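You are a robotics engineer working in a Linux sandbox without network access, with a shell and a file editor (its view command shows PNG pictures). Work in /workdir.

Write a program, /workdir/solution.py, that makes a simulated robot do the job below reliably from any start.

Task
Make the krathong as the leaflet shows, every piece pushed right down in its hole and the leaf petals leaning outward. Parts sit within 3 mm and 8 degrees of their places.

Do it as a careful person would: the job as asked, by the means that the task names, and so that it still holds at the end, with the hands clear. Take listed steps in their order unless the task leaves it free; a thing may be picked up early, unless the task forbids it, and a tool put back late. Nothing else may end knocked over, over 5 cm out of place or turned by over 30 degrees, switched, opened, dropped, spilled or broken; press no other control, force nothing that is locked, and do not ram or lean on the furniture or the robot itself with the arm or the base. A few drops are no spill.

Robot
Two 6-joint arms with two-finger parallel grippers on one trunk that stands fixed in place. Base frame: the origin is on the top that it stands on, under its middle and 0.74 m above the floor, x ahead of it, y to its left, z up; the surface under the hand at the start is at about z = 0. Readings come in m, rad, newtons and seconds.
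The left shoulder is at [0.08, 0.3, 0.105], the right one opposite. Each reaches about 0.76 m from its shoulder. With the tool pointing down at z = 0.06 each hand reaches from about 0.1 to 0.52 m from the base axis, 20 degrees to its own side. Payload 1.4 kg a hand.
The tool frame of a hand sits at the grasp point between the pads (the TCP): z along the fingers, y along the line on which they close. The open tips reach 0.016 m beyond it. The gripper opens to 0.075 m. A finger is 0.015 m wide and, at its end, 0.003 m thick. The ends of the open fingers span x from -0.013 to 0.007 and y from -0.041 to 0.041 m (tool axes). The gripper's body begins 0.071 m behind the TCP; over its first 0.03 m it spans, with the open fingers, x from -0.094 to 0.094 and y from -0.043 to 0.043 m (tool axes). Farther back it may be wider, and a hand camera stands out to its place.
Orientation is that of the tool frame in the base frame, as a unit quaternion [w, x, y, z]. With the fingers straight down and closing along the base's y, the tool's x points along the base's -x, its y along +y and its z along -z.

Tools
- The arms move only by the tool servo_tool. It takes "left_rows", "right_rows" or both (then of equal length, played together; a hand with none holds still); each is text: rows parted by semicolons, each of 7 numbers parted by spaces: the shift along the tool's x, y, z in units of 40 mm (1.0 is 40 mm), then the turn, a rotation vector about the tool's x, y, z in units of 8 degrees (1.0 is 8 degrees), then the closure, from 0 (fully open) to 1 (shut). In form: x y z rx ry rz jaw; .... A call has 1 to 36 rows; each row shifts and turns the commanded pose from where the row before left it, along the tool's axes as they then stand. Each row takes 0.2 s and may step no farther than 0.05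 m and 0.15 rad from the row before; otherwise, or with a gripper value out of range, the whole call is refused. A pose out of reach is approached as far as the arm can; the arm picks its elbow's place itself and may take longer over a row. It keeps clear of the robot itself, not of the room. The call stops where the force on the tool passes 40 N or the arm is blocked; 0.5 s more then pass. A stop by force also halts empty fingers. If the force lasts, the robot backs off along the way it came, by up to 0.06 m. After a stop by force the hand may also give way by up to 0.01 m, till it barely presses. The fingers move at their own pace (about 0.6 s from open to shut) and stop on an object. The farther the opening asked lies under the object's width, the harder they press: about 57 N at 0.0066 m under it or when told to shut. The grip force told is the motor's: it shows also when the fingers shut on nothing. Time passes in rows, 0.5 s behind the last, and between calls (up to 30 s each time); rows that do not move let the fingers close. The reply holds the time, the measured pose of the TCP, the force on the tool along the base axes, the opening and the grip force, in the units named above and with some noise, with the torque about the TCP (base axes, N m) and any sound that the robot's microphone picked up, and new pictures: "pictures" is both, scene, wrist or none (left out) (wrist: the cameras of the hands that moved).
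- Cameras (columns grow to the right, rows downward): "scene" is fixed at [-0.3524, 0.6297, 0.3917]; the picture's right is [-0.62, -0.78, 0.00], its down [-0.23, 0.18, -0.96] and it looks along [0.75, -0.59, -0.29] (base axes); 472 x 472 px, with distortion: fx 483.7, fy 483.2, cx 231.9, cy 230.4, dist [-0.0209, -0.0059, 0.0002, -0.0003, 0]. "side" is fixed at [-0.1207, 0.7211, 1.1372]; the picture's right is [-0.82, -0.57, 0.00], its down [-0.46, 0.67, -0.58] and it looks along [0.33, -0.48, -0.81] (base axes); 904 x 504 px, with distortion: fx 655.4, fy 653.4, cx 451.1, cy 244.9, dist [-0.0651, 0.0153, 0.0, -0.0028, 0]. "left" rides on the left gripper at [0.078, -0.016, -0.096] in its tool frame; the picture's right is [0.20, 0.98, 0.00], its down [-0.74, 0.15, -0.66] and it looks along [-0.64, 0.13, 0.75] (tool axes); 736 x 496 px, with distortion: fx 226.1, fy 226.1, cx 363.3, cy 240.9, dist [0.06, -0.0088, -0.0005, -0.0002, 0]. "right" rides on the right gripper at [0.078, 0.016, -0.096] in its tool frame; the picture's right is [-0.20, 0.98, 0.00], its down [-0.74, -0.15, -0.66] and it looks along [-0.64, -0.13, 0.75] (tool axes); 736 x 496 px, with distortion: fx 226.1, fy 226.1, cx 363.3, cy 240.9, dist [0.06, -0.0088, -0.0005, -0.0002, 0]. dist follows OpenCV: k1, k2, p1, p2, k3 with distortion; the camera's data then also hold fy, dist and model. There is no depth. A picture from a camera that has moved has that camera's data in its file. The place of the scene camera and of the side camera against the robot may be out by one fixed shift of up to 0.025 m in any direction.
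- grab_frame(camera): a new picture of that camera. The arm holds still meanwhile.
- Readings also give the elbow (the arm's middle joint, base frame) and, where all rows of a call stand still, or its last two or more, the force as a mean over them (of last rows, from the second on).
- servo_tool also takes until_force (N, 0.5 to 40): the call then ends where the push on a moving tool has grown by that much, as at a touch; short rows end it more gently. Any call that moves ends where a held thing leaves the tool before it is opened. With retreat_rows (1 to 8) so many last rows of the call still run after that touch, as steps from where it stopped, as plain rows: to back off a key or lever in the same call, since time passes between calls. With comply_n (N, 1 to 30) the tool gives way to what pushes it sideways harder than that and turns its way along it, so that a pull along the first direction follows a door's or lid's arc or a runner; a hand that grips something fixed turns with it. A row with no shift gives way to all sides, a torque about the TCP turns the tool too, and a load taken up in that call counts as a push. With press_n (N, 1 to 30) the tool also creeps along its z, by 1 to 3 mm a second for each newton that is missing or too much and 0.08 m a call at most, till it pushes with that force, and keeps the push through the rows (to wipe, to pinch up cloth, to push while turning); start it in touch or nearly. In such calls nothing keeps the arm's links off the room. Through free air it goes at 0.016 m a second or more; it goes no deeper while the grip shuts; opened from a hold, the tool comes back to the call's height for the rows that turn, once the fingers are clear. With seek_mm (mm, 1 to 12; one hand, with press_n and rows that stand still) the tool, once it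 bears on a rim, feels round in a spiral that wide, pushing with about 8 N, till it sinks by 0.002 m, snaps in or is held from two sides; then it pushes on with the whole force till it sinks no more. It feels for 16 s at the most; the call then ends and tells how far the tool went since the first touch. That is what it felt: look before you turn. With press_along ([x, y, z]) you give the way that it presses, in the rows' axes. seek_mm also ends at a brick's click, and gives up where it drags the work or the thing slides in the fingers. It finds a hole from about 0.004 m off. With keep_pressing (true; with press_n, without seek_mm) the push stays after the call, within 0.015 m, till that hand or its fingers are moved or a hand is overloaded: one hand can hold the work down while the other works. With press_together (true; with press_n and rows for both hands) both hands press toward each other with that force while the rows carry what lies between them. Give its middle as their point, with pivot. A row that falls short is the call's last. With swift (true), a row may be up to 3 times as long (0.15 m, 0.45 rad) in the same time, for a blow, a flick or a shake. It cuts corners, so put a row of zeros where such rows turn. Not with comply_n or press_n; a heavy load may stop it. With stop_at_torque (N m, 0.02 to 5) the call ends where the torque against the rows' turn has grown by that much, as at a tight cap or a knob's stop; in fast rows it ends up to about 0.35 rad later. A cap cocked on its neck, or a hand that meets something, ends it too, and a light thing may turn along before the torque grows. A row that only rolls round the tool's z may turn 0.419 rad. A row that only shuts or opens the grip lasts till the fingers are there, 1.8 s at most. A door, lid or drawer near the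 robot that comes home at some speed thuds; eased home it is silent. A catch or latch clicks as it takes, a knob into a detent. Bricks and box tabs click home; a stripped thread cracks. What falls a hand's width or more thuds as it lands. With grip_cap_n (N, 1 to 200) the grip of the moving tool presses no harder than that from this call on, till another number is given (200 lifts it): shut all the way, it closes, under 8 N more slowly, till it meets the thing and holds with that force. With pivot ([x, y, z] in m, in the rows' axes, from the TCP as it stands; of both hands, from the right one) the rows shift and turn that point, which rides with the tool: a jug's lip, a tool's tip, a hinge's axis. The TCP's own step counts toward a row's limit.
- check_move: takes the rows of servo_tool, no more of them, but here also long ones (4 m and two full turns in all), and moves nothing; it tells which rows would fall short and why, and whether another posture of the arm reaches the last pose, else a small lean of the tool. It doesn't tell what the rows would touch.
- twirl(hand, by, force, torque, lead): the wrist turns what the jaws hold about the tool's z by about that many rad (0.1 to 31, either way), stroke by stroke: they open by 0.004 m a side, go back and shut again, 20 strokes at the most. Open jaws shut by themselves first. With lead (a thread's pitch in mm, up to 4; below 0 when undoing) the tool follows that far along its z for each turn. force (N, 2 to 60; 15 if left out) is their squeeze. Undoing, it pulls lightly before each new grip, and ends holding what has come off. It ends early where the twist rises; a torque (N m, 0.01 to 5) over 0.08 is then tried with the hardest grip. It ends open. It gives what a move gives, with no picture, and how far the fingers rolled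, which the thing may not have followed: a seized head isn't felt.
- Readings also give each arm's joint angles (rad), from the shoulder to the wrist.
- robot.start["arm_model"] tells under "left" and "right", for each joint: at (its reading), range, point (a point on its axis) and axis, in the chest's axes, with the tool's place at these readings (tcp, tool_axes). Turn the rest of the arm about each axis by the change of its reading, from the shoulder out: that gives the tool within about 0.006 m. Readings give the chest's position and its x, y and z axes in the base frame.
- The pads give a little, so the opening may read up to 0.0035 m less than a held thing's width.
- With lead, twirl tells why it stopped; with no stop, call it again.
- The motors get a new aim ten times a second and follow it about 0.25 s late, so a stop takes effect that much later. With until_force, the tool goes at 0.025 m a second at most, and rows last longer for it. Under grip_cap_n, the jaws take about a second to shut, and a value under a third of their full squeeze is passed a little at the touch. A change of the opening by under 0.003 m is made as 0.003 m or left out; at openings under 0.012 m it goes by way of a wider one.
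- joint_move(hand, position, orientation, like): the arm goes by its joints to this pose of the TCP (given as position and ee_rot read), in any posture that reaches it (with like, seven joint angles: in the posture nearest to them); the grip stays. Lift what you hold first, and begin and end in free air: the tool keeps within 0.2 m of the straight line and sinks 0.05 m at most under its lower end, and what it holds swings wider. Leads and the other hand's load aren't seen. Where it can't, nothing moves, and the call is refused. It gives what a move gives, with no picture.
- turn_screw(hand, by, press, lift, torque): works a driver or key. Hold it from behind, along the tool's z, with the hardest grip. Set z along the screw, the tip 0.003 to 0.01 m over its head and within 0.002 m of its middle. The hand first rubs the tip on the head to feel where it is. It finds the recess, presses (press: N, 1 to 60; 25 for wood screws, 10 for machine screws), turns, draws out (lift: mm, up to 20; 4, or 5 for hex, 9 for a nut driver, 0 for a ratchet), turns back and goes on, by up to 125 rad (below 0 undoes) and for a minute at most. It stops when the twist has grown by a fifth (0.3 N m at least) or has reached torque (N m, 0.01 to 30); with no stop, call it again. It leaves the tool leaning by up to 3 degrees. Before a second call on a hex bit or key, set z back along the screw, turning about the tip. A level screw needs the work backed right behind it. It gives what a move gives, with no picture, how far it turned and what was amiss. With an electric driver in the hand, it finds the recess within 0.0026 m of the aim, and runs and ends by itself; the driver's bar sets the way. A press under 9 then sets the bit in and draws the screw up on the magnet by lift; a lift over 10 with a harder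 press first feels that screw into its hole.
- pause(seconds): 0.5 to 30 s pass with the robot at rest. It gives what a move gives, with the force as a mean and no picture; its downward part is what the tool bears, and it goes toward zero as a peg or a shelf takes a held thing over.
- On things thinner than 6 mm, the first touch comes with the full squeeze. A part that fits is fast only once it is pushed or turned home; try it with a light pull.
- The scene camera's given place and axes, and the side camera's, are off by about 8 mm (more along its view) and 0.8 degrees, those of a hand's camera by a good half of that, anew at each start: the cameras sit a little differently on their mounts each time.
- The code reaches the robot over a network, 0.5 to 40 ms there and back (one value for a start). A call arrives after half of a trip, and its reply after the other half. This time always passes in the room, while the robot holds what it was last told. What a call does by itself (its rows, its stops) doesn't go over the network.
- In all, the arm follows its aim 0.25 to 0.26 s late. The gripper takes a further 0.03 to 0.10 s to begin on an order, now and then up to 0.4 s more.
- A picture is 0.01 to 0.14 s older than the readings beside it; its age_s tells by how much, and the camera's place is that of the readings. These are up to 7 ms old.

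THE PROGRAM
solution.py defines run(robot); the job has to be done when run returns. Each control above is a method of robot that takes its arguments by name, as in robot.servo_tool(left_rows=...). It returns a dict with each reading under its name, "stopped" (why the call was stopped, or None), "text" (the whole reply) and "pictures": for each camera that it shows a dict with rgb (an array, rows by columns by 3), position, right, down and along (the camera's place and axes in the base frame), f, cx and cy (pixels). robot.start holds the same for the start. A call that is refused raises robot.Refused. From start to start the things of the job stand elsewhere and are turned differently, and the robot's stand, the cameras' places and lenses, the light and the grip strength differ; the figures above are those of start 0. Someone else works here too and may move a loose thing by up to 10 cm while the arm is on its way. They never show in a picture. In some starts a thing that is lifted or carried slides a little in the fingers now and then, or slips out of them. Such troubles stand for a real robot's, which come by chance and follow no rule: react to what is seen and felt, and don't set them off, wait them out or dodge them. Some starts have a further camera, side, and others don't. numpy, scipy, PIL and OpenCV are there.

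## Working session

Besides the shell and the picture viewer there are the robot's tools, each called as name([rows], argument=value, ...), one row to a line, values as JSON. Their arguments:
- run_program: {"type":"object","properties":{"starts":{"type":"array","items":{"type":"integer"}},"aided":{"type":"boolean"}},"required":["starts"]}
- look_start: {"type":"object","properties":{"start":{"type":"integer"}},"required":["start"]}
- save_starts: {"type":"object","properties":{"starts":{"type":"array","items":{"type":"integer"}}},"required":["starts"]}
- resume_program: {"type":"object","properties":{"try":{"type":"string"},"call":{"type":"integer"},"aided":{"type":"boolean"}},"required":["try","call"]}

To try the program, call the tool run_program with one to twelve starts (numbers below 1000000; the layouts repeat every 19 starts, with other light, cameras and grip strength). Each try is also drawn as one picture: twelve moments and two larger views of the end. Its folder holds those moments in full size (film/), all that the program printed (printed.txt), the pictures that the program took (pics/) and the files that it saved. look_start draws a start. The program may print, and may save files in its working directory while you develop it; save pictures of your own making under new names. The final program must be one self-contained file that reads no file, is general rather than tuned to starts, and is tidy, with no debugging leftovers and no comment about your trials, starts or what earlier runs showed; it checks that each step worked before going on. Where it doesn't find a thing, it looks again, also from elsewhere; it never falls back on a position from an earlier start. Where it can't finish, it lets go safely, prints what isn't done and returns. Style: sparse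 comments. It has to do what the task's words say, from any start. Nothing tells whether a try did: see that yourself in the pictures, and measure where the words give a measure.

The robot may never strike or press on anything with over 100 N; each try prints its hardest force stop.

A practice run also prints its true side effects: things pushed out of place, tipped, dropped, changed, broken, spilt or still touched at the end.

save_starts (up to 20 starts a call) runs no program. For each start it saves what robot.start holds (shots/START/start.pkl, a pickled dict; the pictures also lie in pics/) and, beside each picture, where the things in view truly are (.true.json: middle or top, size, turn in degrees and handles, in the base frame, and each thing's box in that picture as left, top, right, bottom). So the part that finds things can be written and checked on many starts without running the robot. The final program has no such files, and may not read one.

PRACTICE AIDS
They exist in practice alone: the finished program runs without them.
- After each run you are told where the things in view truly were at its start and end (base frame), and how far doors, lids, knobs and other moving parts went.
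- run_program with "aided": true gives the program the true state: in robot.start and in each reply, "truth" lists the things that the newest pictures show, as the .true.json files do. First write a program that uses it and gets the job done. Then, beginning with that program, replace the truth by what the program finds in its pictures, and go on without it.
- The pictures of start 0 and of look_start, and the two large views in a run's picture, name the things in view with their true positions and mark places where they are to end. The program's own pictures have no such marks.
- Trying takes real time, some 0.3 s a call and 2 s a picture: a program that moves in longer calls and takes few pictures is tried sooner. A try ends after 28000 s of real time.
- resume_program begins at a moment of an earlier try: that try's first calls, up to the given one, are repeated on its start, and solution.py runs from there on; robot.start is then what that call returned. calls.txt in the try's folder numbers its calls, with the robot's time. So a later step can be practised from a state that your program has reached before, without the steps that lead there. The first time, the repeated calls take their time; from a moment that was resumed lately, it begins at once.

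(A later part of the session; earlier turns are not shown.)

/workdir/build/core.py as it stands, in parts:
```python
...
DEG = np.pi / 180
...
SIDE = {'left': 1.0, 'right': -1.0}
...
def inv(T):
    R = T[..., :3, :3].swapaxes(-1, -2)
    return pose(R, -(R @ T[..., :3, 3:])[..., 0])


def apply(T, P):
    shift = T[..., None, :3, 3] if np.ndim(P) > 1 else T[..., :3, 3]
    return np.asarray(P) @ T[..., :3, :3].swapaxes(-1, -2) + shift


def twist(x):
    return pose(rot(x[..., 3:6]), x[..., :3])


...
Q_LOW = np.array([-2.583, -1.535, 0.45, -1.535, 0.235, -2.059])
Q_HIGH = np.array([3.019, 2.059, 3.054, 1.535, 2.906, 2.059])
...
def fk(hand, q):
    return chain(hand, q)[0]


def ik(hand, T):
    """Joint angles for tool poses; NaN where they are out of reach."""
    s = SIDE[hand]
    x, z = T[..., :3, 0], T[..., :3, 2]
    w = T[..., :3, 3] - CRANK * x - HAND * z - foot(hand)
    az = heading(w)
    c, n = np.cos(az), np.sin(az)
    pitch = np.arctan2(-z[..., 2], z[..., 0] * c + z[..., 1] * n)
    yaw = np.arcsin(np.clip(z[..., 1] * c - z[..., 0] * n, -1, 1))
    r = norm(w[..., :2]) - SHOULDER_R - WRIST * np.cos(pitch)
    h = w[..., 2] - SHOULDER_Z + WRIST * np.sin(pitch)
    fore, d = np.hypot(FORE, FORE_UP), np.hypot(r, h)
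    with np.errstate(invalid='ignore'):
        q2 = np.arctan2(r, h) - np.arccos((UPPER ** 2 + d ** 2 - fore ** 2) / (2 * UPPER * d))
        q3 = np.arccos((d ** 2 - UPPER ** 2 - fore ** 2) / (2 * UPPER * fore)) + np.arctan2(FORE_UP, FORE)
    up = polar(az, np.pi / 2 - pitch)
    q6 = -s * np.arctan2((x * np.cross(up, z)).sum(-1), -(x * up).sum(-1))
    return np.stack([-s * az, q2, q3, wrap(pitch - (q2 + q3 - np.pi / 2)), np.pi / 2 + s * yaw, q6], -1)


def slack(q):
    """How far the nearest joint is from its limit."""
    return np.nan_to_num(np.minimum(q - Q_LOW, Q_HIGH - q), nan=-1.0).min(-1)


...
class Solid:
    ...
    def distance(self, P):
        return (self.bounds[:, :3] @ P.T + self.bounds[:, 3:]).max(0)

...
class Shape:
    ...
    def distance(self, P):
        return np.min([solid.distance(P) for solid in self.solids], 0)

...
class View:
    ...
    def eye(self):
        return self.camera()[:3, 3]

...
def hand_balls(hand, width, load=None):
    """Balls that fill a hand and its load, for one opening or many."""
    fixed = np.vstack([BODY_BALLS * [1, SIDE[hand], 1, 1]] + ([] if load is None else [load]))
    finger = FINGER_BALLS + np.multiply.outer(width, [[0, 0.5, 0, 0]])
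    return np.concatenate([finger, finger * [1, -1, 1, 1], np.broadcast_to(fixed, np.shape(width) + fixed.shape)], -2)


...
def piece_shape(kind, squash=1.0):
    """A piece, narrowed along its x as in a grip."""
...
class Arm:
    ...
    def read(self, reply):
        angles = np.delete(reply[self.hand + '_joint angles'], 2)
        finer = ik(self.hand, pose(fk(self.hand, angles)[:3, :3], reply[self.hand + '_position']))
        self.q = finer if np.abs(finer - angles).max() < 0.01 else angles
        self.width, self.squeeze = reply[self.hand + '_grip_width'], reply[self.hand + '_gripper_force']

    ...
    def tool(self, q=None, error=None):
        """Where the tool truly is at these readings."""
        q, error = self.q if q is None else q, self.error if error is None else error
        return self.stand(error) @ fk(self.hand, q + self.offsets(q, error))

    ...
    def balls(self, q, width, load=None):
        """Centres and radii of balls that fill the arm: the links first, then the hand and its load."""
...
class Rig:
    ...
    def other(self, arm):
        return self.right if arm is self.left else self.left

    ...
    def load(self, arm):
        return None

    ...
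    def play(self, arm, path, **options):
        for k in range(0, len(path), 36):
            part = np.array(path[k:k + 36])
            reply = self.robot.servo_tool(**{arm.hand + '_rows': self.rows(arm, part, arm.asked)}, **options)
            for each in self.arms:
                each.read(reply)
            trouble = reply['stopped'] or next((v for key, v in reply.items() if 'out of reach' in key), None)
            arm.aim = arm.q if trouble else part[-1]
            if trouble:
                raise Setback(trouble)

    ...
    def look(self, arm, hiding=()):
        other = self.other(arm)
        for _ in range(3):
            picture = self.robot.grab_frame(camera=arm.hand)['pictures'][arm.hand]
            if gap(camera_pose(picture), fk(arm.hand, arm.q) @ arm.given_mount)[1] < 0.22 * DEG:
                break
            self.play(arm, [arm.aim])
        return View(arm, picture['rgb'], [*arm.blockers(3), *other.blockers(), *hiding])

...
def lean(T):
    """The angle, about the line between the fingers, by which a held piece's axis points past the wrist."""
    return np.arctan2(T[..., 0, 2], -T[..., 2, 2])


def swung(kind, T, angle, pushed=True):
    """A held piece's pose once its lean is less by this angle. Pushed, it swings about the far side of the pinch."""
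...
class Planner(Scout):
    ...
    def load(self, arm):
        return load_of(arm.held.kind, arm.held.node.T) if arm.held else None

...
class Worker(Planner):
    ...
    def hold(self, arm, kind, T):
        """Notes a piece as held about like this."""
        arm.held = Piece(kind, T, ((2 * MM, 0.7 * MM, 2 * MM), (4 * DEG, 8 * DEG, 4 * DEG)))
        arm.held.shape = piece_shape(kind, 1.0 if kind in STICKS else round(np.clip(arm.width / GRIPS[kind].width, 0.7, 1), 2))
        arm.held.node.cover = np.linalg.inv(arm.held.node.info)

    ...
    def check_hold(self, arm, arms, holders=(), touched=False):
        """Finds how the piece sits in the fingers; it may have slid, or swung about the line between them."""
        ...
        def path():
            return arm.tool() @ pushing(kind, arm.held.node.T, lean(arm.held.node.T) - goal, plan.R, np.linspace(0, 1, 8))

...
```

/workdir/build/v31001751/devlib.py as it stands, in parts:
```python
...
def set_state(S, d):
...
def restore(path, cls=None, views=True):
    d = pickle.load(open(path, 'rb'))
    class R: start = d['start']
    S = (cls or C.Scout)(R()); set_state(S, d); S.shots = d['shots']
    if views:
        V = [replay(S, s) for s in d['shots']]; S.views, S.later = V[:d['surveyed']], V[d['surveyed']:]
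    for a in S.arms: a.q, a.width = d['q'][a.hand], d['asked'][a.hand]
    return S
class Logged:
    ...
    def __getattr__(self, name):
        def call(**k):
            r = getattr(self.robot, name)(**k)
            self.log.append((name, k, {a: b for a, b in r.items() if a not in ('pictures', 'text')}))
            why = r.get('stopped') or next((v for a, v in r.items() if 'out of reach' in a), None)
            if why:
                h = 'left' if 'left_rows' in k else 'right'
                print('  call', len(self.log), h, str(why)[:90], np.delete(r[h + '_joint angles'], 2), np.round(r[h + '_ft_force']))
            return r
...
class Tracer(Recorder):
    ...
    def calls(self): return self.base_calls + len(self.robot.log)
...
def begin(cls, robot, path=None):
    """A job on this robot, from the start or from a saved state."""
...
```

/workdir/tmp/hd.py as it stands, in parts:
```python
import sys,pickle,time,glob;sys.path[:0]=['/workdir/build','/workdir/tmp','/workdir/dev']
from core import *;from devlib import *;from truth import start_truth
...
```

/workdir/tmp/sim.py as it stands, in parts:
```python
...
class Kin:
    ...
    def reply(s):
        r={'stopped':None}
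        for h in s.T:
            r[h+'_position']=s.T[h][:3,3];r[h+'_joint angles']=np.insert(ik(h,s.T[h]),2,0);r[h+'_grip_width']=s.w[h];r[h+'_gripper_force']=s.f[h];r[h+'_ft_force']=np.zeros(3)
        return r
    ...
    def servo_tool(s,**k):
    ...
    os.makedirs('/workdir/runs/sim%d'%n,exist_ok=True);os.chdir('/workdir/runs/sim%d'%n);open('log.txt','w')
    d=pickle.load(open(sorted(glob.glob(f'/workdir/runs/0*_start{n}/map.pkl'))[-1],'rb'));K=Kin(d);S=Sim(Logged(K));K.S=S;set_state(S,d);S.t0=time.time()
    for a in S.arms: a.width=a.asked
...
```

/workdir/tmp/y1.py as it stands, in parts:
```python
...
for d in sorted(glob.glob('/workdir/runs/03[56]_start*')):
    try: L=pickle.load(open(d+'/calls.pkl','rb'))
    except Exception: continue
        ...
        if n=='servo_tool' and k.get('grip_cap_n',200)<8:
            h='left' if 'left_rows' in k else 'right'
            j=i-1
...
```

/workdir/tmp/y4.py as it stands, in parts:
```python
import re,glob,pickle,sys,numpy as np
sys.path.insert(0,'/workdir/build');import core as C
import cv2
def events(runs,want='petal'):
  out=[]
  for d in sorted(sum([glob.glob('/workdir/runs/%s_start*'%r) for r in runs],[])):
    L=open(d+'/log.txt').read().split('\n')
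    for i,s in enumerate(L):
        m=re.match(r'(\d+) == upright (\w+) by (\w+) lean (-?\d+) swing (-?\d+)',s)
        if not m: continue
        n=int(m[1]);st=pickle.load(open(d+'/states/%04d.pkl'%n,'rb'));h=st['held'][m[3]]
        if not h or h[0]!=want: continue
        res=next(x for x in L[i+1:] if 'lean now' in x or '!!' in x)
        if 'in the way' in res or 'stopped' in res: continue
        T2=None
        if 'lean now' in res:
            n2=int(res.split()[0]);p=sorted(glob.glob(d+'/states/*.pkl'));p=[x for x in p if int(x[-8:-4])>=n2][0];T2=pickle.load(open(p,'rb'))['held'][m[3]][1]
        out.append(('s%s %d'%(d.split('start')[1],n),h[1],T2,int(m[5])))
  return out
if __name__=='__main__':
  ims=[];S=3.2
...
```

View /workdir/tmp/m.png

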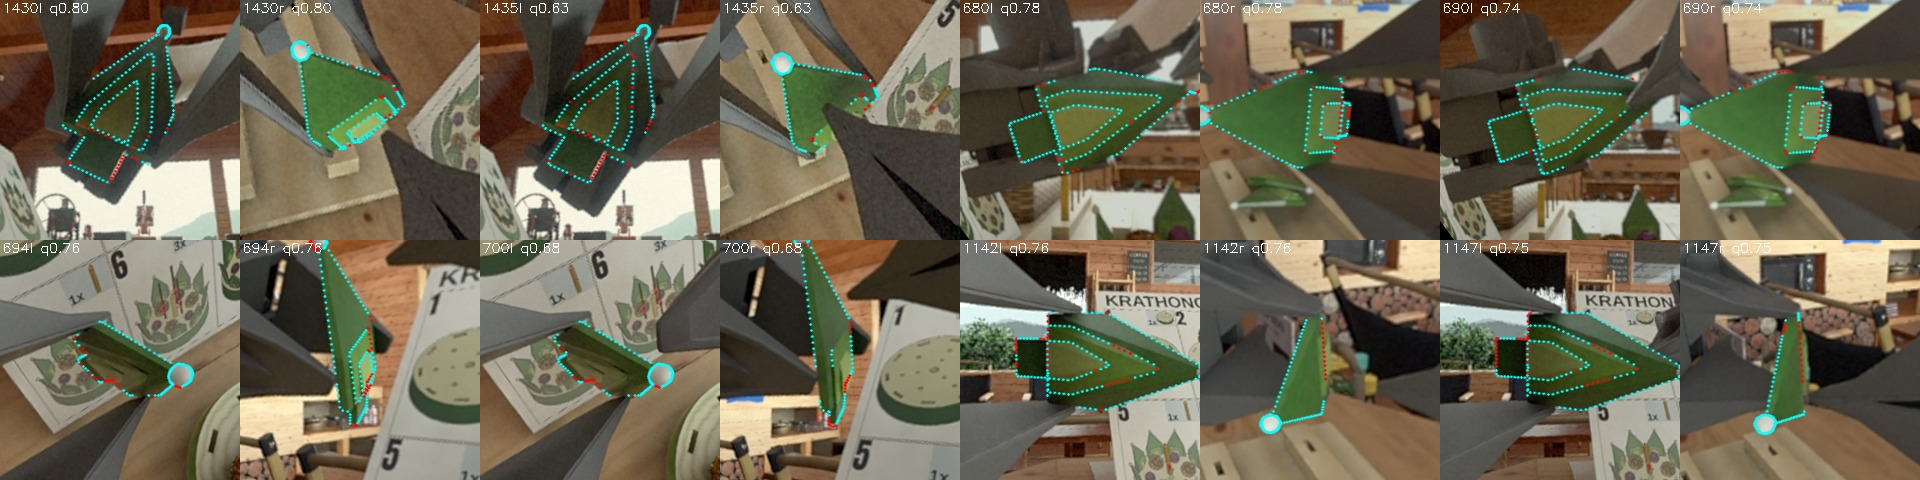

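```bash
cd /workdir && cat > tmp/y5.py <<'E'
import sys;sys.path[:0]=['/workdir/tmp','/workdir/dev','/workdir/build']
import re,glob,pickle,numpy as np,core as C,devlib as D
from core import *
np.set_printoptions(precision=0,suppress=True,linewidth=200)
def rows_path(T,text):
    out=[]
    for r in text.split(';'):
        v=np.array(r.split(),float);T=T@twist(v[:6]*np.repeat([.04,8*DEG],3));out.append(T)
    return np.array(out)
from y4 import events
for name,T,T2,sw in sorted(events(['036']),key=lambda e:(e[2] is not None,lean(e[1]))):
    s,n=name[1:].split();n=int(n);d='/workdir/runs/036_start'+s
    try: L=pickle.load(open(d+'/calls.pkl','rb'))
    except Exception: continue
    if abs(sw)<55: continue
    S=D.restore(d+'/map.pkl',Job,views=False);st=pickle.load(open(d+'/states/%04d.pkl'%n,'rb'));D.set_state(S,st)
    arm=[a for a in S.arms if st['held'][a.hand]][0];hp=S.other(arm);arm.drift=hp.drift=np.eye(4)
    grabs=[i for i in range(n,n+40) if L[i][0]=='grab_frame']
    # the push is the first long call of the helper after two pairs of pictures
    groups=[g for g in grabs if L[g-1][0]!='grab_frame']
    k=next((i for i in range(n,n+45) if L[i][0]=='servo_tool' and hp.hand+'_rows' in L[i][1] and sum(L[j][0]=='grab_frame' for j in range(n,i))>=4 and L[i][1][hp.hand+'_rows'].count(';')>15),None)
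    if k is None: continue
    j=max(i for i in range(k) if L[i][0]=='servo_tool');arm.read(L[j][2]);hp.read(L[j][2]);F=fk(hp.hand,hp.q);path=[];i=k;ends=[]
    while L[i][0]=='servo_tool':
        P=rows_path(F,L[i][1][hp.hand+'_rows']);F=P[-1];path+=list(P);q0=hp.q;hp.read(L[i][2]);ends.append((len(path),1e3*(inv(arm.tool())[:3,:3]@(fk(hp.hand,hp.q)[:3,3]-F[:3,3])),L[i][2][arm.hand+'_gripper_force']));i+=1
    rel=inv(arm.tool())@hp.tool(ik(hp.hand,np.array(path)));balls=hand_balls(hp.hand,0);shape=piece_shape('petal',.9);ang=0;log=[];hold=hand_balls(arm.hand,.041);hmin=1
    for m,R in enumerate(rel):
        P=apply(R,balls[:,:3]);touch=None;hmin=min(hmin,(cdist(P,hold[:,:3])-balls[:,3:]-hold[:,3]).min())
        for _ in range(60):
            E=swung('petal',T,ang*np.sign(sw)*DEG,False);loc=apply(inv(E),P);g=shape.distance(loc)-balls[:,3]
            if g.min()>0: break
            touch=loc[g.argmin()];ang+=1
        if touch is not None: log.append((m,ang,*(1e3*touch[[0,2]]),1e3*balls[g.argmin(),2]))
    log=np.array(log);pick=log[np.linspace(0,len(log)-1,4).astype(int)] if len(log) else []
    print('%-9s'%name,'LOST' if T2 is None else '%4d'%((lean(T)-lean(T2))/DEG),'sw%d'%sw,' '.join('r%d:%d(x%d z%d b%d)'%tuple(p) for p in pick),'zmin %d'%log[:,3].min(),'hands %.0f'%(hmin*1e3),'lag',*[e[1] for e in ends[:2]])
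E
python3 tmp/y5.py
```

```text
s5 1420   LOST sw-67 r4:2(x0 z48 b14) r17:24(x0 z49 b14) r31:49(x1 z42 b14) r45:75(x0 z47 b14) zmin 42 hands 9 lag [ 3. -0.  0.] [-0.  0. -1.]Traceback (most recent call last):
  File "/workdir/tmp/y5.py", line 25, in <module>
    P=rows_path(F,L[i][1][hp.hand+'_rows']);F=P[-1];path+=list(P);q0=hp.q;hp.read(L[i][2]);ends.append((len(path),1e3*(inv(arm.tool())[:3,:3]@(fk(hp.hand,hp.q)[:3,3]-F[:3,3])),L[i][2][arm.hand+'_gripper_force']));i+=1
                  ~~~~~~~^^^^^^^^^^^^^^^^^
KeyError: 'right_rows'
```

```bash
cd /workdir && sed -i "s/while L\[i\]\[0\]=='servo_tool':/while L[i][0]=='servo_tool' and hp.hand+'_rows' in L[i][1]:/; s/if k is None: continue/if k is None or name=='s1 841': continue/" tmp/y5.py && python3 tmp/y5.py
```

```text
s5 1420   LOST sw-67 r4:2(x0 z48 b14) r17:24(x0 z49 b14) r31:49(x1 z42 b14) r45:75(x0 z47 b14) zmin 42 hands 9 lag [ 3. -0.  0.] [-0.  0. -1.]
s3 675    LOST sw79 r3:2(x0 z51 b14) r17:30(x0 z42 b14) r31:61(x0 z43 b14) r46:93(x0 z42 b14) zmin 42 hands 9 lag [ 1. -8.  3.] [-0.  0.  0.]
s1 688    LOST sw68 r5:2(x-3 z45 b14) r18:28(x-3 z42 b14) r32:56(x-2 z44 b14) r46:82(x-4 z50 b14) zmin 42 hands 7 lag [ 4. -1. -3.] [ 3. -1. -2.]
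s1 904    LOST sw88 r3:1(x0 z44 b14) r19:38(x0 z44 b14) r35:72(x-3 z46 b14) r53:109(x-2 z47 b14) zmin 43 hands 4 lag [ 1. -1.  0.] [0. 1. 1.]
s1 1137   LOST sw100 r3:2(x1 z51 b14) r22:36(x1 z51 b14) r41:70(x1 z52 b14) r60:104(x0 z41 b14) zmin 41 hands 11 lag [-1.  3.  1.] [-1. -4. -0.]
s9 1067    -90 sw-81 r9:2(x0 z56 b14) r23:27(x-1 z47 b14) r38:55(x-1 z47 b14) r53:83(x0 z48 b14) zmin 47 hands 13 lag [-1. -1.  1.] [-2. -0.  0.]
s16 907   -103 sw-100 r4:3(x5 z44 b14) r22:39(x5 z45 b14) r41:76(x3 z44 b14) r60:112(x5 z48 b14) zmin 43 hands 6 lag [ 1. -0.  1.] [-4. -2. -1.]
s3 964     -96 sw-85 r2:1(x-8 z43 b14) r19:37(x-5 z44 b14) r36:70(x-6 z43 b14) r53:100(x-1 z45 b14) zmin 43 hands 5 lag [-2. -1.  1.] [-2. -0.  1.]
s5 1500    -89 sw-84 r5:1(x0 z45 b14) r20:30(x0 z44 b14) r36:61(x3 z43 b14) r52:94(x2 z45 b14) zmin 43 hands 13 lag [-1.  1.  4.] [-2.  0.  1.]
s1 481     -61 sw-58 r3:1(x1 z52 b14) r14:20(x1 z52 b14) r26:40(x1 z53 b14) r38:63(x-2 z47 b14) zmin 45 hands 12 lag [-1.  1.  1.] [-0.  1.  0.]
s9 765     -61 sw-66 r3:3(x-2 z48 b14) r14:24(x-4 z50 b14) r26:46(x-9 z51 b14) r38:67(x-5 z56 b14) zmin 48 hands 3 lag [-2. -0.  1.] [-2. -1.  0.]
s3 894     -82 sw-67 r5:1(x-1 z48 b14) r18:25(x-1 z48 b14) r31:51(x-2 z40 b14) r46:82(x-1 z40 b14) zmin 40 hands 9 lag [-1. -1. -0.] [-2. -1. -1.]
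s3 734     -50 sw-57 r6:1(x0 z43 b14) r17:23(x0 z43 b14) r28:45(x0 z44 b14) r40:67(x0 z44 b14) zmin 43 hands 9 lag [-6. -2.  0.] [-7. -4. -2.]
s16 957     72 sw69 r4:3(x0 z43 b14) r21:39(x0 z45 b14) r38:75(x0 z29 b-8) r56:1154(x0 z47 b14) zmin 0 hands 2 lag [ 4. -4. -7.] [ 4. -3. -8.]
s16 851     67 sw64 r6:3(x4 z42 b14) r16:26(x4 z41 b14) r27:53(x1 z39 b14) r39:83(x4 z37 b14) zmin 37 hands 9 lag [ 2.  4. -5.] [ 1.  4. -6.]
s3 429      76 sw71 r5:2(x1 z41 b14) r18:32(x-1 z41 b14) r32:62(x-1 z43 b14) r47:97(x0 z26 b-8) zmin 26 hands 3 lag [ 4. -1. -6.] [ 4. -1. -8.]
s16 1173    81 sw69 r6:1(x2 z46 b14) r19:27(x-1 z38 b14) r32:54(x-1 z39 b14) r47:85(x-2 z39 b14) zmin 38 hands 7 lag [ 2.  1. -0.] [ 1.  1. -1.]
s1 768      82 sw85 r6:1(x-2 z44 b14) r21:34(x-2 z44 b14) r36:66(x-3 z45 b14) r53:100(x-6 z48 b14) zmin 44 hands 3 lag [ 5.  2. -5.] [ 4.  1. -5.]
s14 658     81 sw78 r3:1(x0 z40 b14) r17:36(x0 z41 b14) r31:66(x0 z44 b14) r46:97(x0 z46 b14) zmin 40 hands 8 lag [ 4. -2. -4.] [ 3. -2. -4.]
s5 1101     98 sw87 r3:4(x-3 z48 b14) r19:33(x-3 z49 b14) r36:64(x-3 z50 b14) r53:96(x-1 z39 b14) zmin 39 hands 12 lag [1. 1. 1.] [ 1.  1. -1.]
s14 546     98 sw88 r3:1(x-1 z46 b14) r19:34(x-1 z46 b14) r36:67(x-1 z48 b14) r53:101(x0 z45 b14) zmin 40 hands 11 lag [ 1.  4. -0.] [ 2.  6. -2.]
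s1 583      64 sw58 r4:1(x5 z45 b14) r15:23(x-3 z40 b14) r26:46(x-3 z41 b14) r39:71(x-1 z41 b14) zmin 40 hands 11 lag [1. 1. 1.] [ 1. -2. -1.]
s5 1194     70 sw68 r6:2(x-4 z46 b14) r19:26(x-4 z46 b14) r32:50(x-2 z44 b14) r46:74(x0 z44 b14) zmin 43 hands 11 lag [ 3. -1.  1.] [ 3. -1. -0.]
s5 1330     61 sw60 r5:2(x-2 z40 b14) r16:27(x-2 z41 b14) r27:50(x-2 z43 b14) r40:74(x-4 z43 b14) zmin 40 hands 10 lag [ 1. -1.  4.] [ 2. -2.  2.]
s9 1169     76 sw69 r3:1(x0 z46 b14) r17:27(x0 z47 b14) r31:53(x0 z46 b14) r46:79(x-9 z43 b14) zmin 43 hands 11 lag [ 0. -0.  1.] [0. 0. 0.]
s3 558      77 sw87 r6:2(x6 z53 b14) r21:28(x6 z52 b14) r37:57(x6 z51 b14) r54:85(x9 z51 b14) zmin 49 hands 10 lag [2. 2. 1.] [ 1.  4. -1.]
```

```bash
cd /workdir && cat > dev/slow.py <<'E'
from devlib import *
from core import *
import glob
CASES=[('036_start3',675,690),('036_start1',688,698),('036_start5',1420,1433)]
class Dev(Tracer, Job): pass
def run(robot):
    for run_,st,n in CASES:
        L=pickle.load(open('/workdir/runs/%s/calls.pkl'%run_,'rb'))
        if abs(L[n-1][2].get('time_s',-9)-robot.start['time_s'])<3: break
    S=begin(Dev,robot,'/workdir/runs/%s/states/%04d.pkl'%(run_,st));arm=[a for a in S.arms if a.held][0];hp=S.other(arm)
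    for a in S.arms: a.aim=a.q
    S.play=lambda *a,**k: None
    k=next(i for i in range(n,n+9) if L[i][0]=='servo_tool' and L[i][1].get(hp.hand+'_rows','').count(';')>30)
    rows=(L[k][1][hp.hand+'_rows']+';'+L[k+1][1][hp.hand+'_rows']).split(';')
    for i in range(0,len(rows),5):
        r=S.robot.servo_tool(**{hp.hand+'_rows':';'.join(rows[i:i+5])})
        for a in S.arms: a.read(r)
        if arm.squeeze<.5: print('lost');break
        S.check_hold(arm,S.arms,touched=True);T=arm.held.node.T
        print(i+5,'w%.1f f%.1f q%.2f lean %.0f'%(arm.width*1e3,arm.squeeze,arm.held.quality,lean(T)/DEG),'bottom',1e3*T[:3,3],'shoulder',1e3*apply(T,[0,.003,.027]),'x-axis',T[:3,0]/DEG)
E
./mk.sh dev/slow.py; sed -n 696,702p runs/036_start1/calls.txt; sed -n 1431,1437p runs/036_start5/calls.txt
```

```text
v31015233
696 1409.6 s servo_tool
697 1411.9 s servo_tool
698 1414.2 s servo_tool
699 1414.2 s grab_frame
700 1414.2 s grab_frame
701 1422.7 s servo_tool
702 1427.0 s servo_tool
1431 2310.6 s servo_tool
1432 2312.9 s servo_tool
1433 2315.2 s servo_tool
1434 2315.2 s grab_frame
1435 2315.3 s grab_frame
1436 2323.8 s servo_tool
1437 2327.9 s servo_tool
```

resume_program(try="036_start3", call=690)

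```text
start 3: the program ran to its end; ended at 1442 s after 25 calls; force stops 0; side effects: none; picture: runs/037_start3/film.png
truly, at the start (base frame, m): krathong base middle [0.232, -0.065, 0.02], turned 66.0 degrees; marigold flower middle [0.341, -0.334, 0.023], turned 54.0 degrees; marigold flower middle [0.177, -0.365, 0.028], turned -94.0 degrees; marigold flower middle [0.15, -0.437, 0.023], turned 73.0 degrees; globe amaranth flower middle [0.339, -0.233, 0.031], turned 174.0 degrees; globe amaranth flower middle [0.345, -0.485, 0.031], turned 32.0 degrees; globe amaranth flower middle [0.242, -0.293, 0.031], turned 170.0 degrees; folded leaf petal middle [0.131, 0.362, 0.004], turned 26.0 degrees; folded leaf petal middle [0.177, 0.234, 0.016], turned 159.0 degrees; folded leaf petal middle [0.195, 0.084, 0.012], turned 48.0 degrees; folded leaf petal middle [0.353, 0.291, 0.023], turned -151.0 degrees; folded leaf petal middle [0.25, 0.233, 0.027], turned 90.0 degrees; folded leaf petal middle [0.287, 0.059, 0.008], turned 161.0 degrees; folded leaf petal middle [0.332, 0.26, 0.028], turned 102.0 degrees; folded leaf petal middle [0.43, 0.237, 0.016], turned -10.0 degrees; folded leaf petal middle [0.421, 0.164, 0.026], turned -98.0 degrees
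truly, at the end (base frame, m): krathong base middle [0.232, -0.065, 0.02], turned 66.0 degrees; marigold flower middle [0.227, -0.016, 0.046], turned 97.0 degrees; marigold flower middle [0.277, -0.085, 0.046], turned 157.0 degrees; marigold flower middle [0.193, -0.094, 0.046], turned 119.0 degrees; globe amaranth flower middle [0.238, -0.119, 0.045], turned -43.0 degrees; globe amaranth flower middle [0.183, -0.044, 0.045], turned 124.0 degrees; globe amaranth flower middle [0.276, -0.033, 0.045], turned -149.0 degrees; folded leaf petal middle [0.131, 0.362, 0.004], turned 26.0 degrees; folded leaf petal middle [0.366, 0.035, 0.007], turned 25.0 degrees; folded leaf petal middle [0.151, -0.03, 0.067], turned 65.0 degrees; folded leaf petal middle [0.353, 0.291, 0.023], turned -151.0 degrees; folded leaf petal middle [0.303, -0.012, 0.067], turned -54.0 degrees; folded leaf petal middle [0.315, 0.163, 0.037], turned 106.0 degrees; folded leaf petal middle [0.332, 0.26, 0.028], turned 102.0 degrees; folded leaf petal middle [0.43, 0.237, 0.016], turned -10.0 degrees; folded leaf petal middle [0.242, -0.153, 0.067], turned -174.0 degrees
5 w40.9 f2.9 q0.69 lean 61 bottom [-15.68  -0.32  17.93] shoulder [ 9.35 -0.12  7.36] x-axis [ 0.17 57.28  1.5 ]
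10 w40.9 f3.4 q0.61 lean 54 bottom [-15.18  -0.24  19.02] shoulder [ 8.36 -0.32  5.47] x-axis [ 1.02 57.27  1.46]
15 w40.9 f2.8 q0.77 lean 46 bottom [-14.36  -0.24  21.04] shoulder [ 7.09 -0.24  4.36] x-axis [ 1.03 57.27  1.32]
20 w40.9 f3.0 q0.78 lean 39 bottom [-13.09  -0.61  22.83] shoulder [ 6.07 -0.38  3.57] x-axis [ 1.19 57.25  1.86]
25 w40.9 f3.4 q0.63 lean 35 bottom [-12.43  -0.54  23.15] shoulder [ 5.47 -0.47  2.71] x-axis [ 1.53 57.25  1.54]
30 w40.9 f3.0 q0.81 lean 27 bottom [-10.73   0.06  25.43] shoulder [4.11 0.04 2.68] x-axis [ 4.78 57.01  3.06]
35 w40.9 f3.0 q0.75 lean 15 bottom [-8.35  0.29 28.35] shoulder [1.61 0.07 3.07] x-axis [11.42 56.    4.01]
40 w40.9 f2.2 q0.70 lean -1 bottom [-5.13 -0.66 26.99] shoulder [-2.64  0.55 -0.04] x-axis [19.41 53.75  4.19]
lost
```

```bash
cd /workdir
cat > tmp/y6.py <<'E'
import sys;sys.path[:0]=['/workdir/tmp','/workdir/dev','/workdir/build']
import re,glob,pickle,numpy as np,core as C,devlib as D
from core import *
np.set_printoptions(precision=2,suppress=True,linewidth=200)
def rows_path(T,text):
    out=[]
    for r in text.split(';'):
        v=np.array(r.split(),float);T=T@twist(v[:6]*np.repeat([.04,8*DEG],3));out.append(T)
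    return np.array(out)
def commands(run):
    """Per call: hand, commanded tool poses (model frame), reply."""
    d='/workdir/runs/'+run;L=pickle.load(open(d+'/calls.pkl','rb'));st=pickle.load(open(d+'/map.pkl','rb'))['start'];A={h:Arm(h,st) for h in SIDE};cmd={h:fk(h,A[h].q) for h in SIDE};out={}
    for i,(n,k,r) in enumerate(L):
        if n!='servo_tool': continue
        h='left' if 'left_rows' in k else 'right';P=rows_path(cmd[h],k[h+'_rows']);start=cmd[h]
        for a in A.values(): a.read(r)
        why=r['stopped'] or next((v for a,v in r.items() if 'out of reach' in a),None)
        cmd[h]=fk(h,A[h].q) if why else P[-1];out[i+1]=(h,np.concatenate([[start],P]),{x:A[x].q for x in A},why,r)
    return out
if __name__=='__main__':
    c=commands(sys.argv[1])
    for n in range(int(sys.argv[2]),int(sys.argv[3])):
        if n in c:
            h,P,q,why,r=c[n];a=ik(h,P[-1]);print(n,h[0],len(P)-1,'aim',a,'lag mrad',np.round(1e3*(q[h]-a)),'mm',np.round(1e3*(fk(h,q[h])[:3,3]-P[-1,:3,3])),'F',np.round(r[h+'_ft_force']),str(why or '')[:40])
    print(Q_LOW,Q_HIGH)
E
python3 tmp/y6.py 036_start9 257 267; python3 tmp/y6.py 036_start9 742 751; python3 tmp/y6.py 036_start9 100 106
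```

```text
257 r 9 aim [ 0.09 -1.06  2.67  0.39  0.91 -1.23] lag mrad [10. 12. -6.  7.  7.  2.] mm [ 0.  1. -2.] F [ 1. -0.  1.] 
258 l 1 aim [ 0.8  -0.32  2.5   0.02  1.15  1.53] lag mrad [  60.  -22.   78. -177.   84.  188.] mm [ -1. -12.   9.] F [1. 0. 0.] 
259 l 8 aim [ 0.91  0.13  1.9  -0.    1.22  1.03] lag mrad [ -22.  -41.   69. -123.   30.  138.] mm [12.  5. 17.] F [-1.  1. -1.] 
262 l 13 aim [ 0.93  0.25  1.82 -0.06  1.22  1.04] lag mrad [ -20.  -33.   51. -115.   39.  128.] mm [15.  3. 20.] F [ 1. -0. -0.] 
263 l 10 aim [ 0.95  0.25  1.86 -0.1   1.23  1.05] lag mrad [ -18.  -29.   50. -119.   41.  133.] mm [15.  2. 20.] F [ 0. -0. -1.] 
264 l 9 aim [ 0.95  0.25  1.86 -0.1   1.23  1.05] lag mrad [ -13.  -30.   49. -113.   45.  129.] mm [13.  1. 19.] F [ 1. -2.  0.] 
265 l 9 aim [ 0.94  0.25  1.86 -0.1   1.23  1.05] lag mrad [ -15.  -31.   47. -110.   46.  129.] mm [14.  2. 19.] F [ 2. -2.  1.] 
266 l 23 aim [ 0.   -0.35  1.6   1.3   1.57  0.  ] lag mrad [-127. -117.  173.   -7.  -99.   33.] mm [-32.   9. -28.] F [-0. -0. -0.] 
[-2.58 -1.53  0.45 -1.53  0.23 -2.06] [3.02 2.06 3.05 1.53 2.91 2.06]
742 r 21 aim [-0.26 -0.93  2.71  0.23  0.68 -1.09] lag mrad [  2.   1. -13.  16.   7.   2.] mm [-0. -0.  2.] F [ 0. -1.  1.] 
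743 l 1 aim [ 1.12 -0.06  2.07  1.01  2.    1.63] lag mrad [ 23.  -0.  -2.  -4. -73. 152.] mm [-13. -16.   0.] F [-0.  0. -0.] 
744 l 25 aim [0.76 0.57 1.52 0.   0.68 1.75] lag mrad [ -30.  -52.  135. -279.   29.  215.] mm [18. 11. 20.] F [ 0. -0.  1.] 
747 l 12 aim [ 0.79  0.64  1.46 -0.03  0.71  1.79] lag mrad [ -28.  -43.  121. -260.   27.  194.] mm [18.  9. 19.] F [-0.  1. -0.] 
748 l 10 aim [ 0.82  0.64  1.49 -0.07  0.73  1.8 ] lag mrad [ -26.  -33.  108. -248.   28.  192.] mm [18.  8. 18.] F [ 0. -0. -1.] 
749 l 9 aim [ 0.82  0.65  1.49 -0.07  0.73  1.8 ] lag mrad [ -25.  -35.  108. -249.   30.  190.] mm [18.  8. 19.] F [-1.  0.  0.] 
750 l 9 aim [ 0.82  0.65  1.48 -0.07  0.73  1.81] lag mrad [ -26.  -35.  105. -247.   27.  191.] mm [18.  7. 20.] F [ 2. -3. -0.] 
[-2.58 -1.53  0.45 -1.53  0.23 -2.06] [3.02 2.06 3.05 1.53 2.91 2.06]
100 r 9 aim [0.66 0.16 1.79 1.   1.63 0.36] lag mrad [ 2.  9. -4.  6. -2.  2.] mm [-1.  1. -2.] F [ 1.  1. -0.] 
101 r 9 aim [0.66 0.16 1.79 1.01 1.63 0.36] lag mrad [ 3.  4. -3.  4.  0.  5.] mm [-1.  1. -0.] F [ 0. -0. -1.] 
102 r 9 aim [0.66 0.16 1.79 1.   1.63 0.36] lag mrad [ 2.  5. -4.  4.  1.  5.] mm [-0.  1. -0.] F [1. 1. 1.] 
103 r 9 aim [0.66 0.16 1.79 1.   1.63 0.36] lag mrad [ 3.  5. -5.  5.  0.  6.] mm [-1.  1. -0.] F [-0.  0.  0.] 
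104 r 22 aim [0.66 0.16 1.81 0.98 1.63 0.36] lag mrad [ 2.  4. -5.  6.  1.  0.] mm [-0.  0.  0.] F [ 1. -0. -0.] 
[-2.58 -1.53  0.45 -1.53  0.23 -2.06] [3.02 2.06 3.05 1.53 2.91 2.06]
```

```bash
cd /workdir && cat > tmp/y7.py <<'E'
from y6 import *
for run in sys.argv[1:]:
    c=commands(run);prev={h:0 for h in SIDE};print('#',run)
    for n,(h,P,q,why,r) in c.items():
        far,wide=gap(fk(h,q[h]),P[-1]);e=max(far*1e3,wide*200)
        if e>prev[h]+7 and e>13 and not why:
            Q=ik(h,P);k=np.nanargmin(slack(Q));print(n,h[0],len(P)-1,'err %.0f mm %.0f mrad'%(far*1e3,wide*1e3),'was %.0f'%prev[h],'minslack %.2f at'%slack(Q)[k],Q[k],'min q5 %.2f'%np.nanmin(Q[:,4]),'maxstep %.2f'%np.nanmax(np.abs(np.diff(Q,axis=0))),'dq',np.round(1e3*(q[h]-Q[-1])),[k for k in r if 'reach' in k or 'short' in k])
        prev[h]=0 if why else e
E
cd tmp && python3 y7.py 036_start9 036_start1 036_start3 036_start5 036_start14 036_start16 | cut -c1-200 | head -50
```

```text
# 036_start9
210 l 26 err 7 mm 150 mrad was 2 minslack 0.23 at [ 0.99  0.16  1.23  1.3   1.71 -0.41] min q5 1.71 maxstep 0.06 dq [-26. -14.  -9.  12. -59. 114.] []
227 l 21 err 45 mm 151 mrad was 31 minslack 0.23 at [ 0.   -0.35  1.6   1.3   1.57  0.  ] min q5 1.57 maxstep 0.12 dq [-122. -118.  187.  -19.  -92.   37.] []
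240 l 30 err 44 mm 154 mrad was 32 minslack 0.06 at [ 0.02 -0.24  1.24  1.48  1.57 -0.03] min q5 1.57 maxstep 0.15 dq [-128. -113.  177.   -9. -100.   32.] []
266 l 23 err 44 mm 152 mrad was 30 minslack 0.07 at [ 0.03 -0.21  1.24  1.47  1.56  0.03] min q5 1.23 maxstep 0.16 dq [-127. -117.  173.   -7.  -99.   33.] []
288 l 36 err 31 mm 195 mrad was 31 minslack 0.52 at [0.65 0.29 1.81 0.86 0.76 0.29] min q5 0.76 maxstep 0.02 dq [   8.  -97.  149. -222. -147.  207.] []
303 l 17 err 44 mm 163 mrad was 36 minslack 0.23 at [ 0.   -0.35  1.6   1.3   1.57  0.  ] min q5 0.80 maxstep 0.12 dq [-130. -108.  184.  -17. -107.   37.] []
330 l 25 err 44 mm 149 mrad was 32 minslack 0.20 at [ 0.01 -0.32  1.53  1.34  1.57  0.01] min q5 1.57 maxstep 0.10 dq [-133. -113.  175.  -10.  -99.   24.] []
348 l 13 err 42 mm 155 mrad was 31 minslack 0.23 at [-0.   -0.35  1.6   1.3   1.57 -0.  ] min q5 0.60 maxstep 0.10 dq [-124. -107.  174.  -14.  -99.   37.] []
419 l 30 err 43 mm 145 mrad was 30 minslack 0.23 at [-0.   -0.35  1.6   1.3   1.57 -0.  ] min q5 1.57 maxstep 0.08 dq [-118. -104.  174.  -13.  -90.   30.] []
443 l 24 err 40 mm 150 mrad was 29 minslack 0.23 at [-0.   -0.35  1.6   1.3   1.57 -0.  ] min q5 1.57 maxstep 0.15 dq [-115. -108.  166.  -14.  -85.   44.] []
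517 l 19 err 42 mm 150 mrad was 30 minslack 0.23 at [-0.   -0.35  1.6   1.3   1.57 -0.  ] min q5 1.57 maxstep 0.09 dq [-116. -103.  168.   -9.  -87.   38.] []
527 l 23 err 44 mm 149 mrad was 30 minslack 0.23 at [ 0.   -0.35  1.6   1.3   1.57  0.  ] min q5 1.57 maxstep 0.13 dq [-118. -111.  177.  -12.  -85.   37.] []
537 l 26 err 44 mm 153 mrad was 34 minslack 0.10 at [ 0.01 -0.25  1.36  1.44  1.58  0.01] min q5 1.57 maxstep 0.15 dq [-119. -111.  166.    2.  -88.   39.] []
547 l 26 err 44 mm 153 mrad was 31 minslack 0.18 at [-0.   -0.32  1.51  1.36  1.57 -0.  ] min q5 1.57 maxstep 0.10 dq [-116. -111.  174.   -6.  -85.   41.] []
557 l 25 err 44 mm 157 mrad was 30 minslack 0.23 at [-0.   -0.35  1.6   1.3   1.57 -0.  ] min q5 1.57 maxstep 0.12 dq [-119. -113.  172.   -4.  -89.   43.] []
567 l 36 err 44 mm 149 mrad was 30 minslack 0.06 at [ 0.49 -0.37  1.19  1.47  1.18 -1.2 ] min q5 1.17 maxstep 0.16 dq [-109. -115.  171.   -2.  -87.   43.] []
604 l 36 err 50 mm 151 mrad was 35 minslack 0.33 at [ 0.26 -0.52  2.   -1.21  2.45  0.02] min q5 1.71 maxstep 0.13 dq [-107. -112.  163.    6.  -58.   77.] []
645 l 19 err 49 mm 149 mrad was 30 minslack 0.23 at [ 0.   -0.25  0.9   1.3   1.57 -0.  ] min q5 0.59 maxstep 0.07 dq [-253. -121.  212.  -28. -177.   22.] []
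687 l 24 err 50 mm 149 mrad was 32 minslack 0.23 at [ 0.   -0.25  0.9   1.3   1.57 -0.  ] min q5 1.45 maxstep 0.09 dq [-246. -129.  222.  -33. -165.   24.] []
751 l 21 err 42 mm 152 mrad was 30 minslack 0.23 at [-0.   -0.35  1.6   1.3   1.57  0.  ] min q5 0.73 maxstep 0.12 dq [-114. -109.  172.  -13.  -89.   44.] []
783 l 18 err 43 mm 156 mrad was 32 minslack 0.23 at [-0.   -0.35  1.6   1.3   1.57 -0.  ] min q5 1.36 maxstep 0.09 dq [-108. -106.  168.   -5.  -82.   51.] []
805 l 17 err 48 mm 151 mrad was 31 minslack 0.23 at [ 0.   -0.25  0.9   1.3   1.57 -0.  ] min q5 1.33 maxstep 0.08 dq [-228. -122.  219.  -35. -147.   30.] []
# 036_start1
1593 r 24 err 15 mm 36 mrad was 6 minslack 0.59 at [0.81 0.39 1.36 0.95 1.52 0.03] min q5 1.51 maxstep 0.02 dq [ -7. -27. -11.   2.  -4.  -1.] []
# 036_start3
# 036_start5
1657 r 24 err 15 mm 28 mrad was 6 minslack 0.40 at [0.77 0.05 1.78 1.14 2.01 1.03] min q5 1.99 maxstep 0.02 dq [ -3.  -5. -43.  22.  15.  -8.] []
# 036_start14
# 036_start16
1295 r 23 err 15 mm 39 mrad was 4 minslack 0.51 at [ 0.49  0.07  1.78  1.02  1.16 -0.68] min q5 1.15 maxstep 0.02 dq [  9.  -5. -34.   1. -18.  11.] []
```

```bash
cd /workdir/tmp && python3 y6.py 036_start9 204 217 && python3 - <<'E'
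import pickle
L=pickle.load(open('/workdir/runs/036_start9/calls.pkl','rb'))
for i in (208,209):
    n,k,r=L[i];print(i+1,[a for a in k],[ (a,v) for a,v in r.items() if not a.startswith(('left_','right_','chest'))])
print(L[209][1]['left_rows'].split(';')[-12:])
E
sed -n 207,211p ../runs/036_start9/calls.txt
```

```text
205 l 1 aim [0.94 0.06 1.84 0.94 1.83 1.57] lag mrad [ 4. -1.  1.  3.  1.  1.] mm [-1.  0. -0.] F [0. 1. 0.] 
206 l 13 aim [-0.   -0.35  1.6   1.3   1.57  0.  ] lag mrad [ 4. -1. 10. -8.  9.  6.] mm [ 1.  0. -2.] F [ 1. -0. -0.] 
207 r 15 aim [0.47 0.56 1.32 1.31 0.82 1.21] lag mrad [-1. -2.  1.  2. -1. -5.] mm [-0. -1.  1.] F [0. 1. 1.] 
208 l 1 aim [-0.   -0.35  1.6   1.3   1.57  0.  ] lag mrad [ 6. -3.  7. -4. 10.  5.] mm [-0. -0. -1.] F [ 0. -1.  1.] 
209 l 36 aim [ 0.99  0.16  1.23  1.3   1.71 -0.41] lag mrad [ 0. -9.  8. -5. -2.  5.] mm [-1.  1.  1.] F [-0. -0.  0.] 
210 l 26 aim [ 1.18  0.29  1.35  1.19  2.14 -1.11] lag mrad [-26. -14.  -9.  12. -59. 114.] mm [-2.  7. -2.] F [-1. -0.  0.] 
213 l 12 aim [ 1.13  0.27  1.48  1.05  2.13 -1.16] lag mrad [-23. -19.  -3.   9. -55. 121.] mm [-3.  7. -1.] F [-0. -0. -0.] 
214 l 9 aim [ 1.13  0.29  1.45  1.06  2.13 -1.16] lag mrad [-25. -23.   3.   5. -56. 116.] mm [-3.  8. -1.] F [ 0. -0. -1.] 
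215 l 9 aim [ 1.13  0.29  1.44  1.07  2.13 -1.16] lag mrad [-25. -16. -10.  17. -54. 121.] mm [-2.  7. -0.] F [-0.  0. -1.] 
216 l 9 aim [ 1.13  0.3   1.44  1.07  2.13 -1.16] lag mrad [-23. -15.  -9.  15. -52. 119.] mm [-3.  7. -1.] F [-1. -0. -0.] 
[-2.58 -1.53  0.45 -1.53  0.23 -2.06] [3.02 2.06 3.05 1.53 2.91 2.06]
209 ['left_rows'] [('stopped', None), ('time_s', 516.1), ("left joints allow a turn about the tool's z of", [1.571, -2.618])]
210 ['left_rows'] [('stopped', None), ('time_s', 521.8), ("left joints allow a turn about the tool's z of", [1.047, -3.142])]
['-0.027793 0.012510 0.025740 -0.040555 0.089555 0.246070 1.000000', '-0.029256 0.013345 0.024017 -0.039388 0.089891 0.246088 1.000000', '-0.030875 0.014348 0.022434 -0.038482 0.090818 0.247708 1.000000', '-0.033434 0.015892 0.021398 -0.038643 0.094426 0.256574 1.000000', '-0.036903 0.018017 0.020596 -0.039534 0.100253 0.271316 1.000000', '-0.040383 0.020356 0.019379 -0.040062 0.105729 0.284916 1.000000', '-0.036854 0.019347 0.015129 -0.034082 0.093560 0.251075 1.000000', '-0.037181 0.020222 0.013061 -0.032267 0.091955 0.245798 1.000000', '0.041885 0.104057 0.085071 -0.177966 0.059825 0.164500 1.000000', '0.077544 0.121562 0.106776 -0.224181 0.061501 0.134435 1.000000', '0.000000 0.000000 0.000000 0.000000 0.000000 0.000000 1.000000', '0.000000 0.000000 0.000000 0.000000 0.000000 0.000000 1.000000']
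207 506.4 s servo_tool
208 507.8 s servo_tool
209 516.1 s servo_tool
210 521.8 s servo_tool
211 521.9 s grab_frame
```

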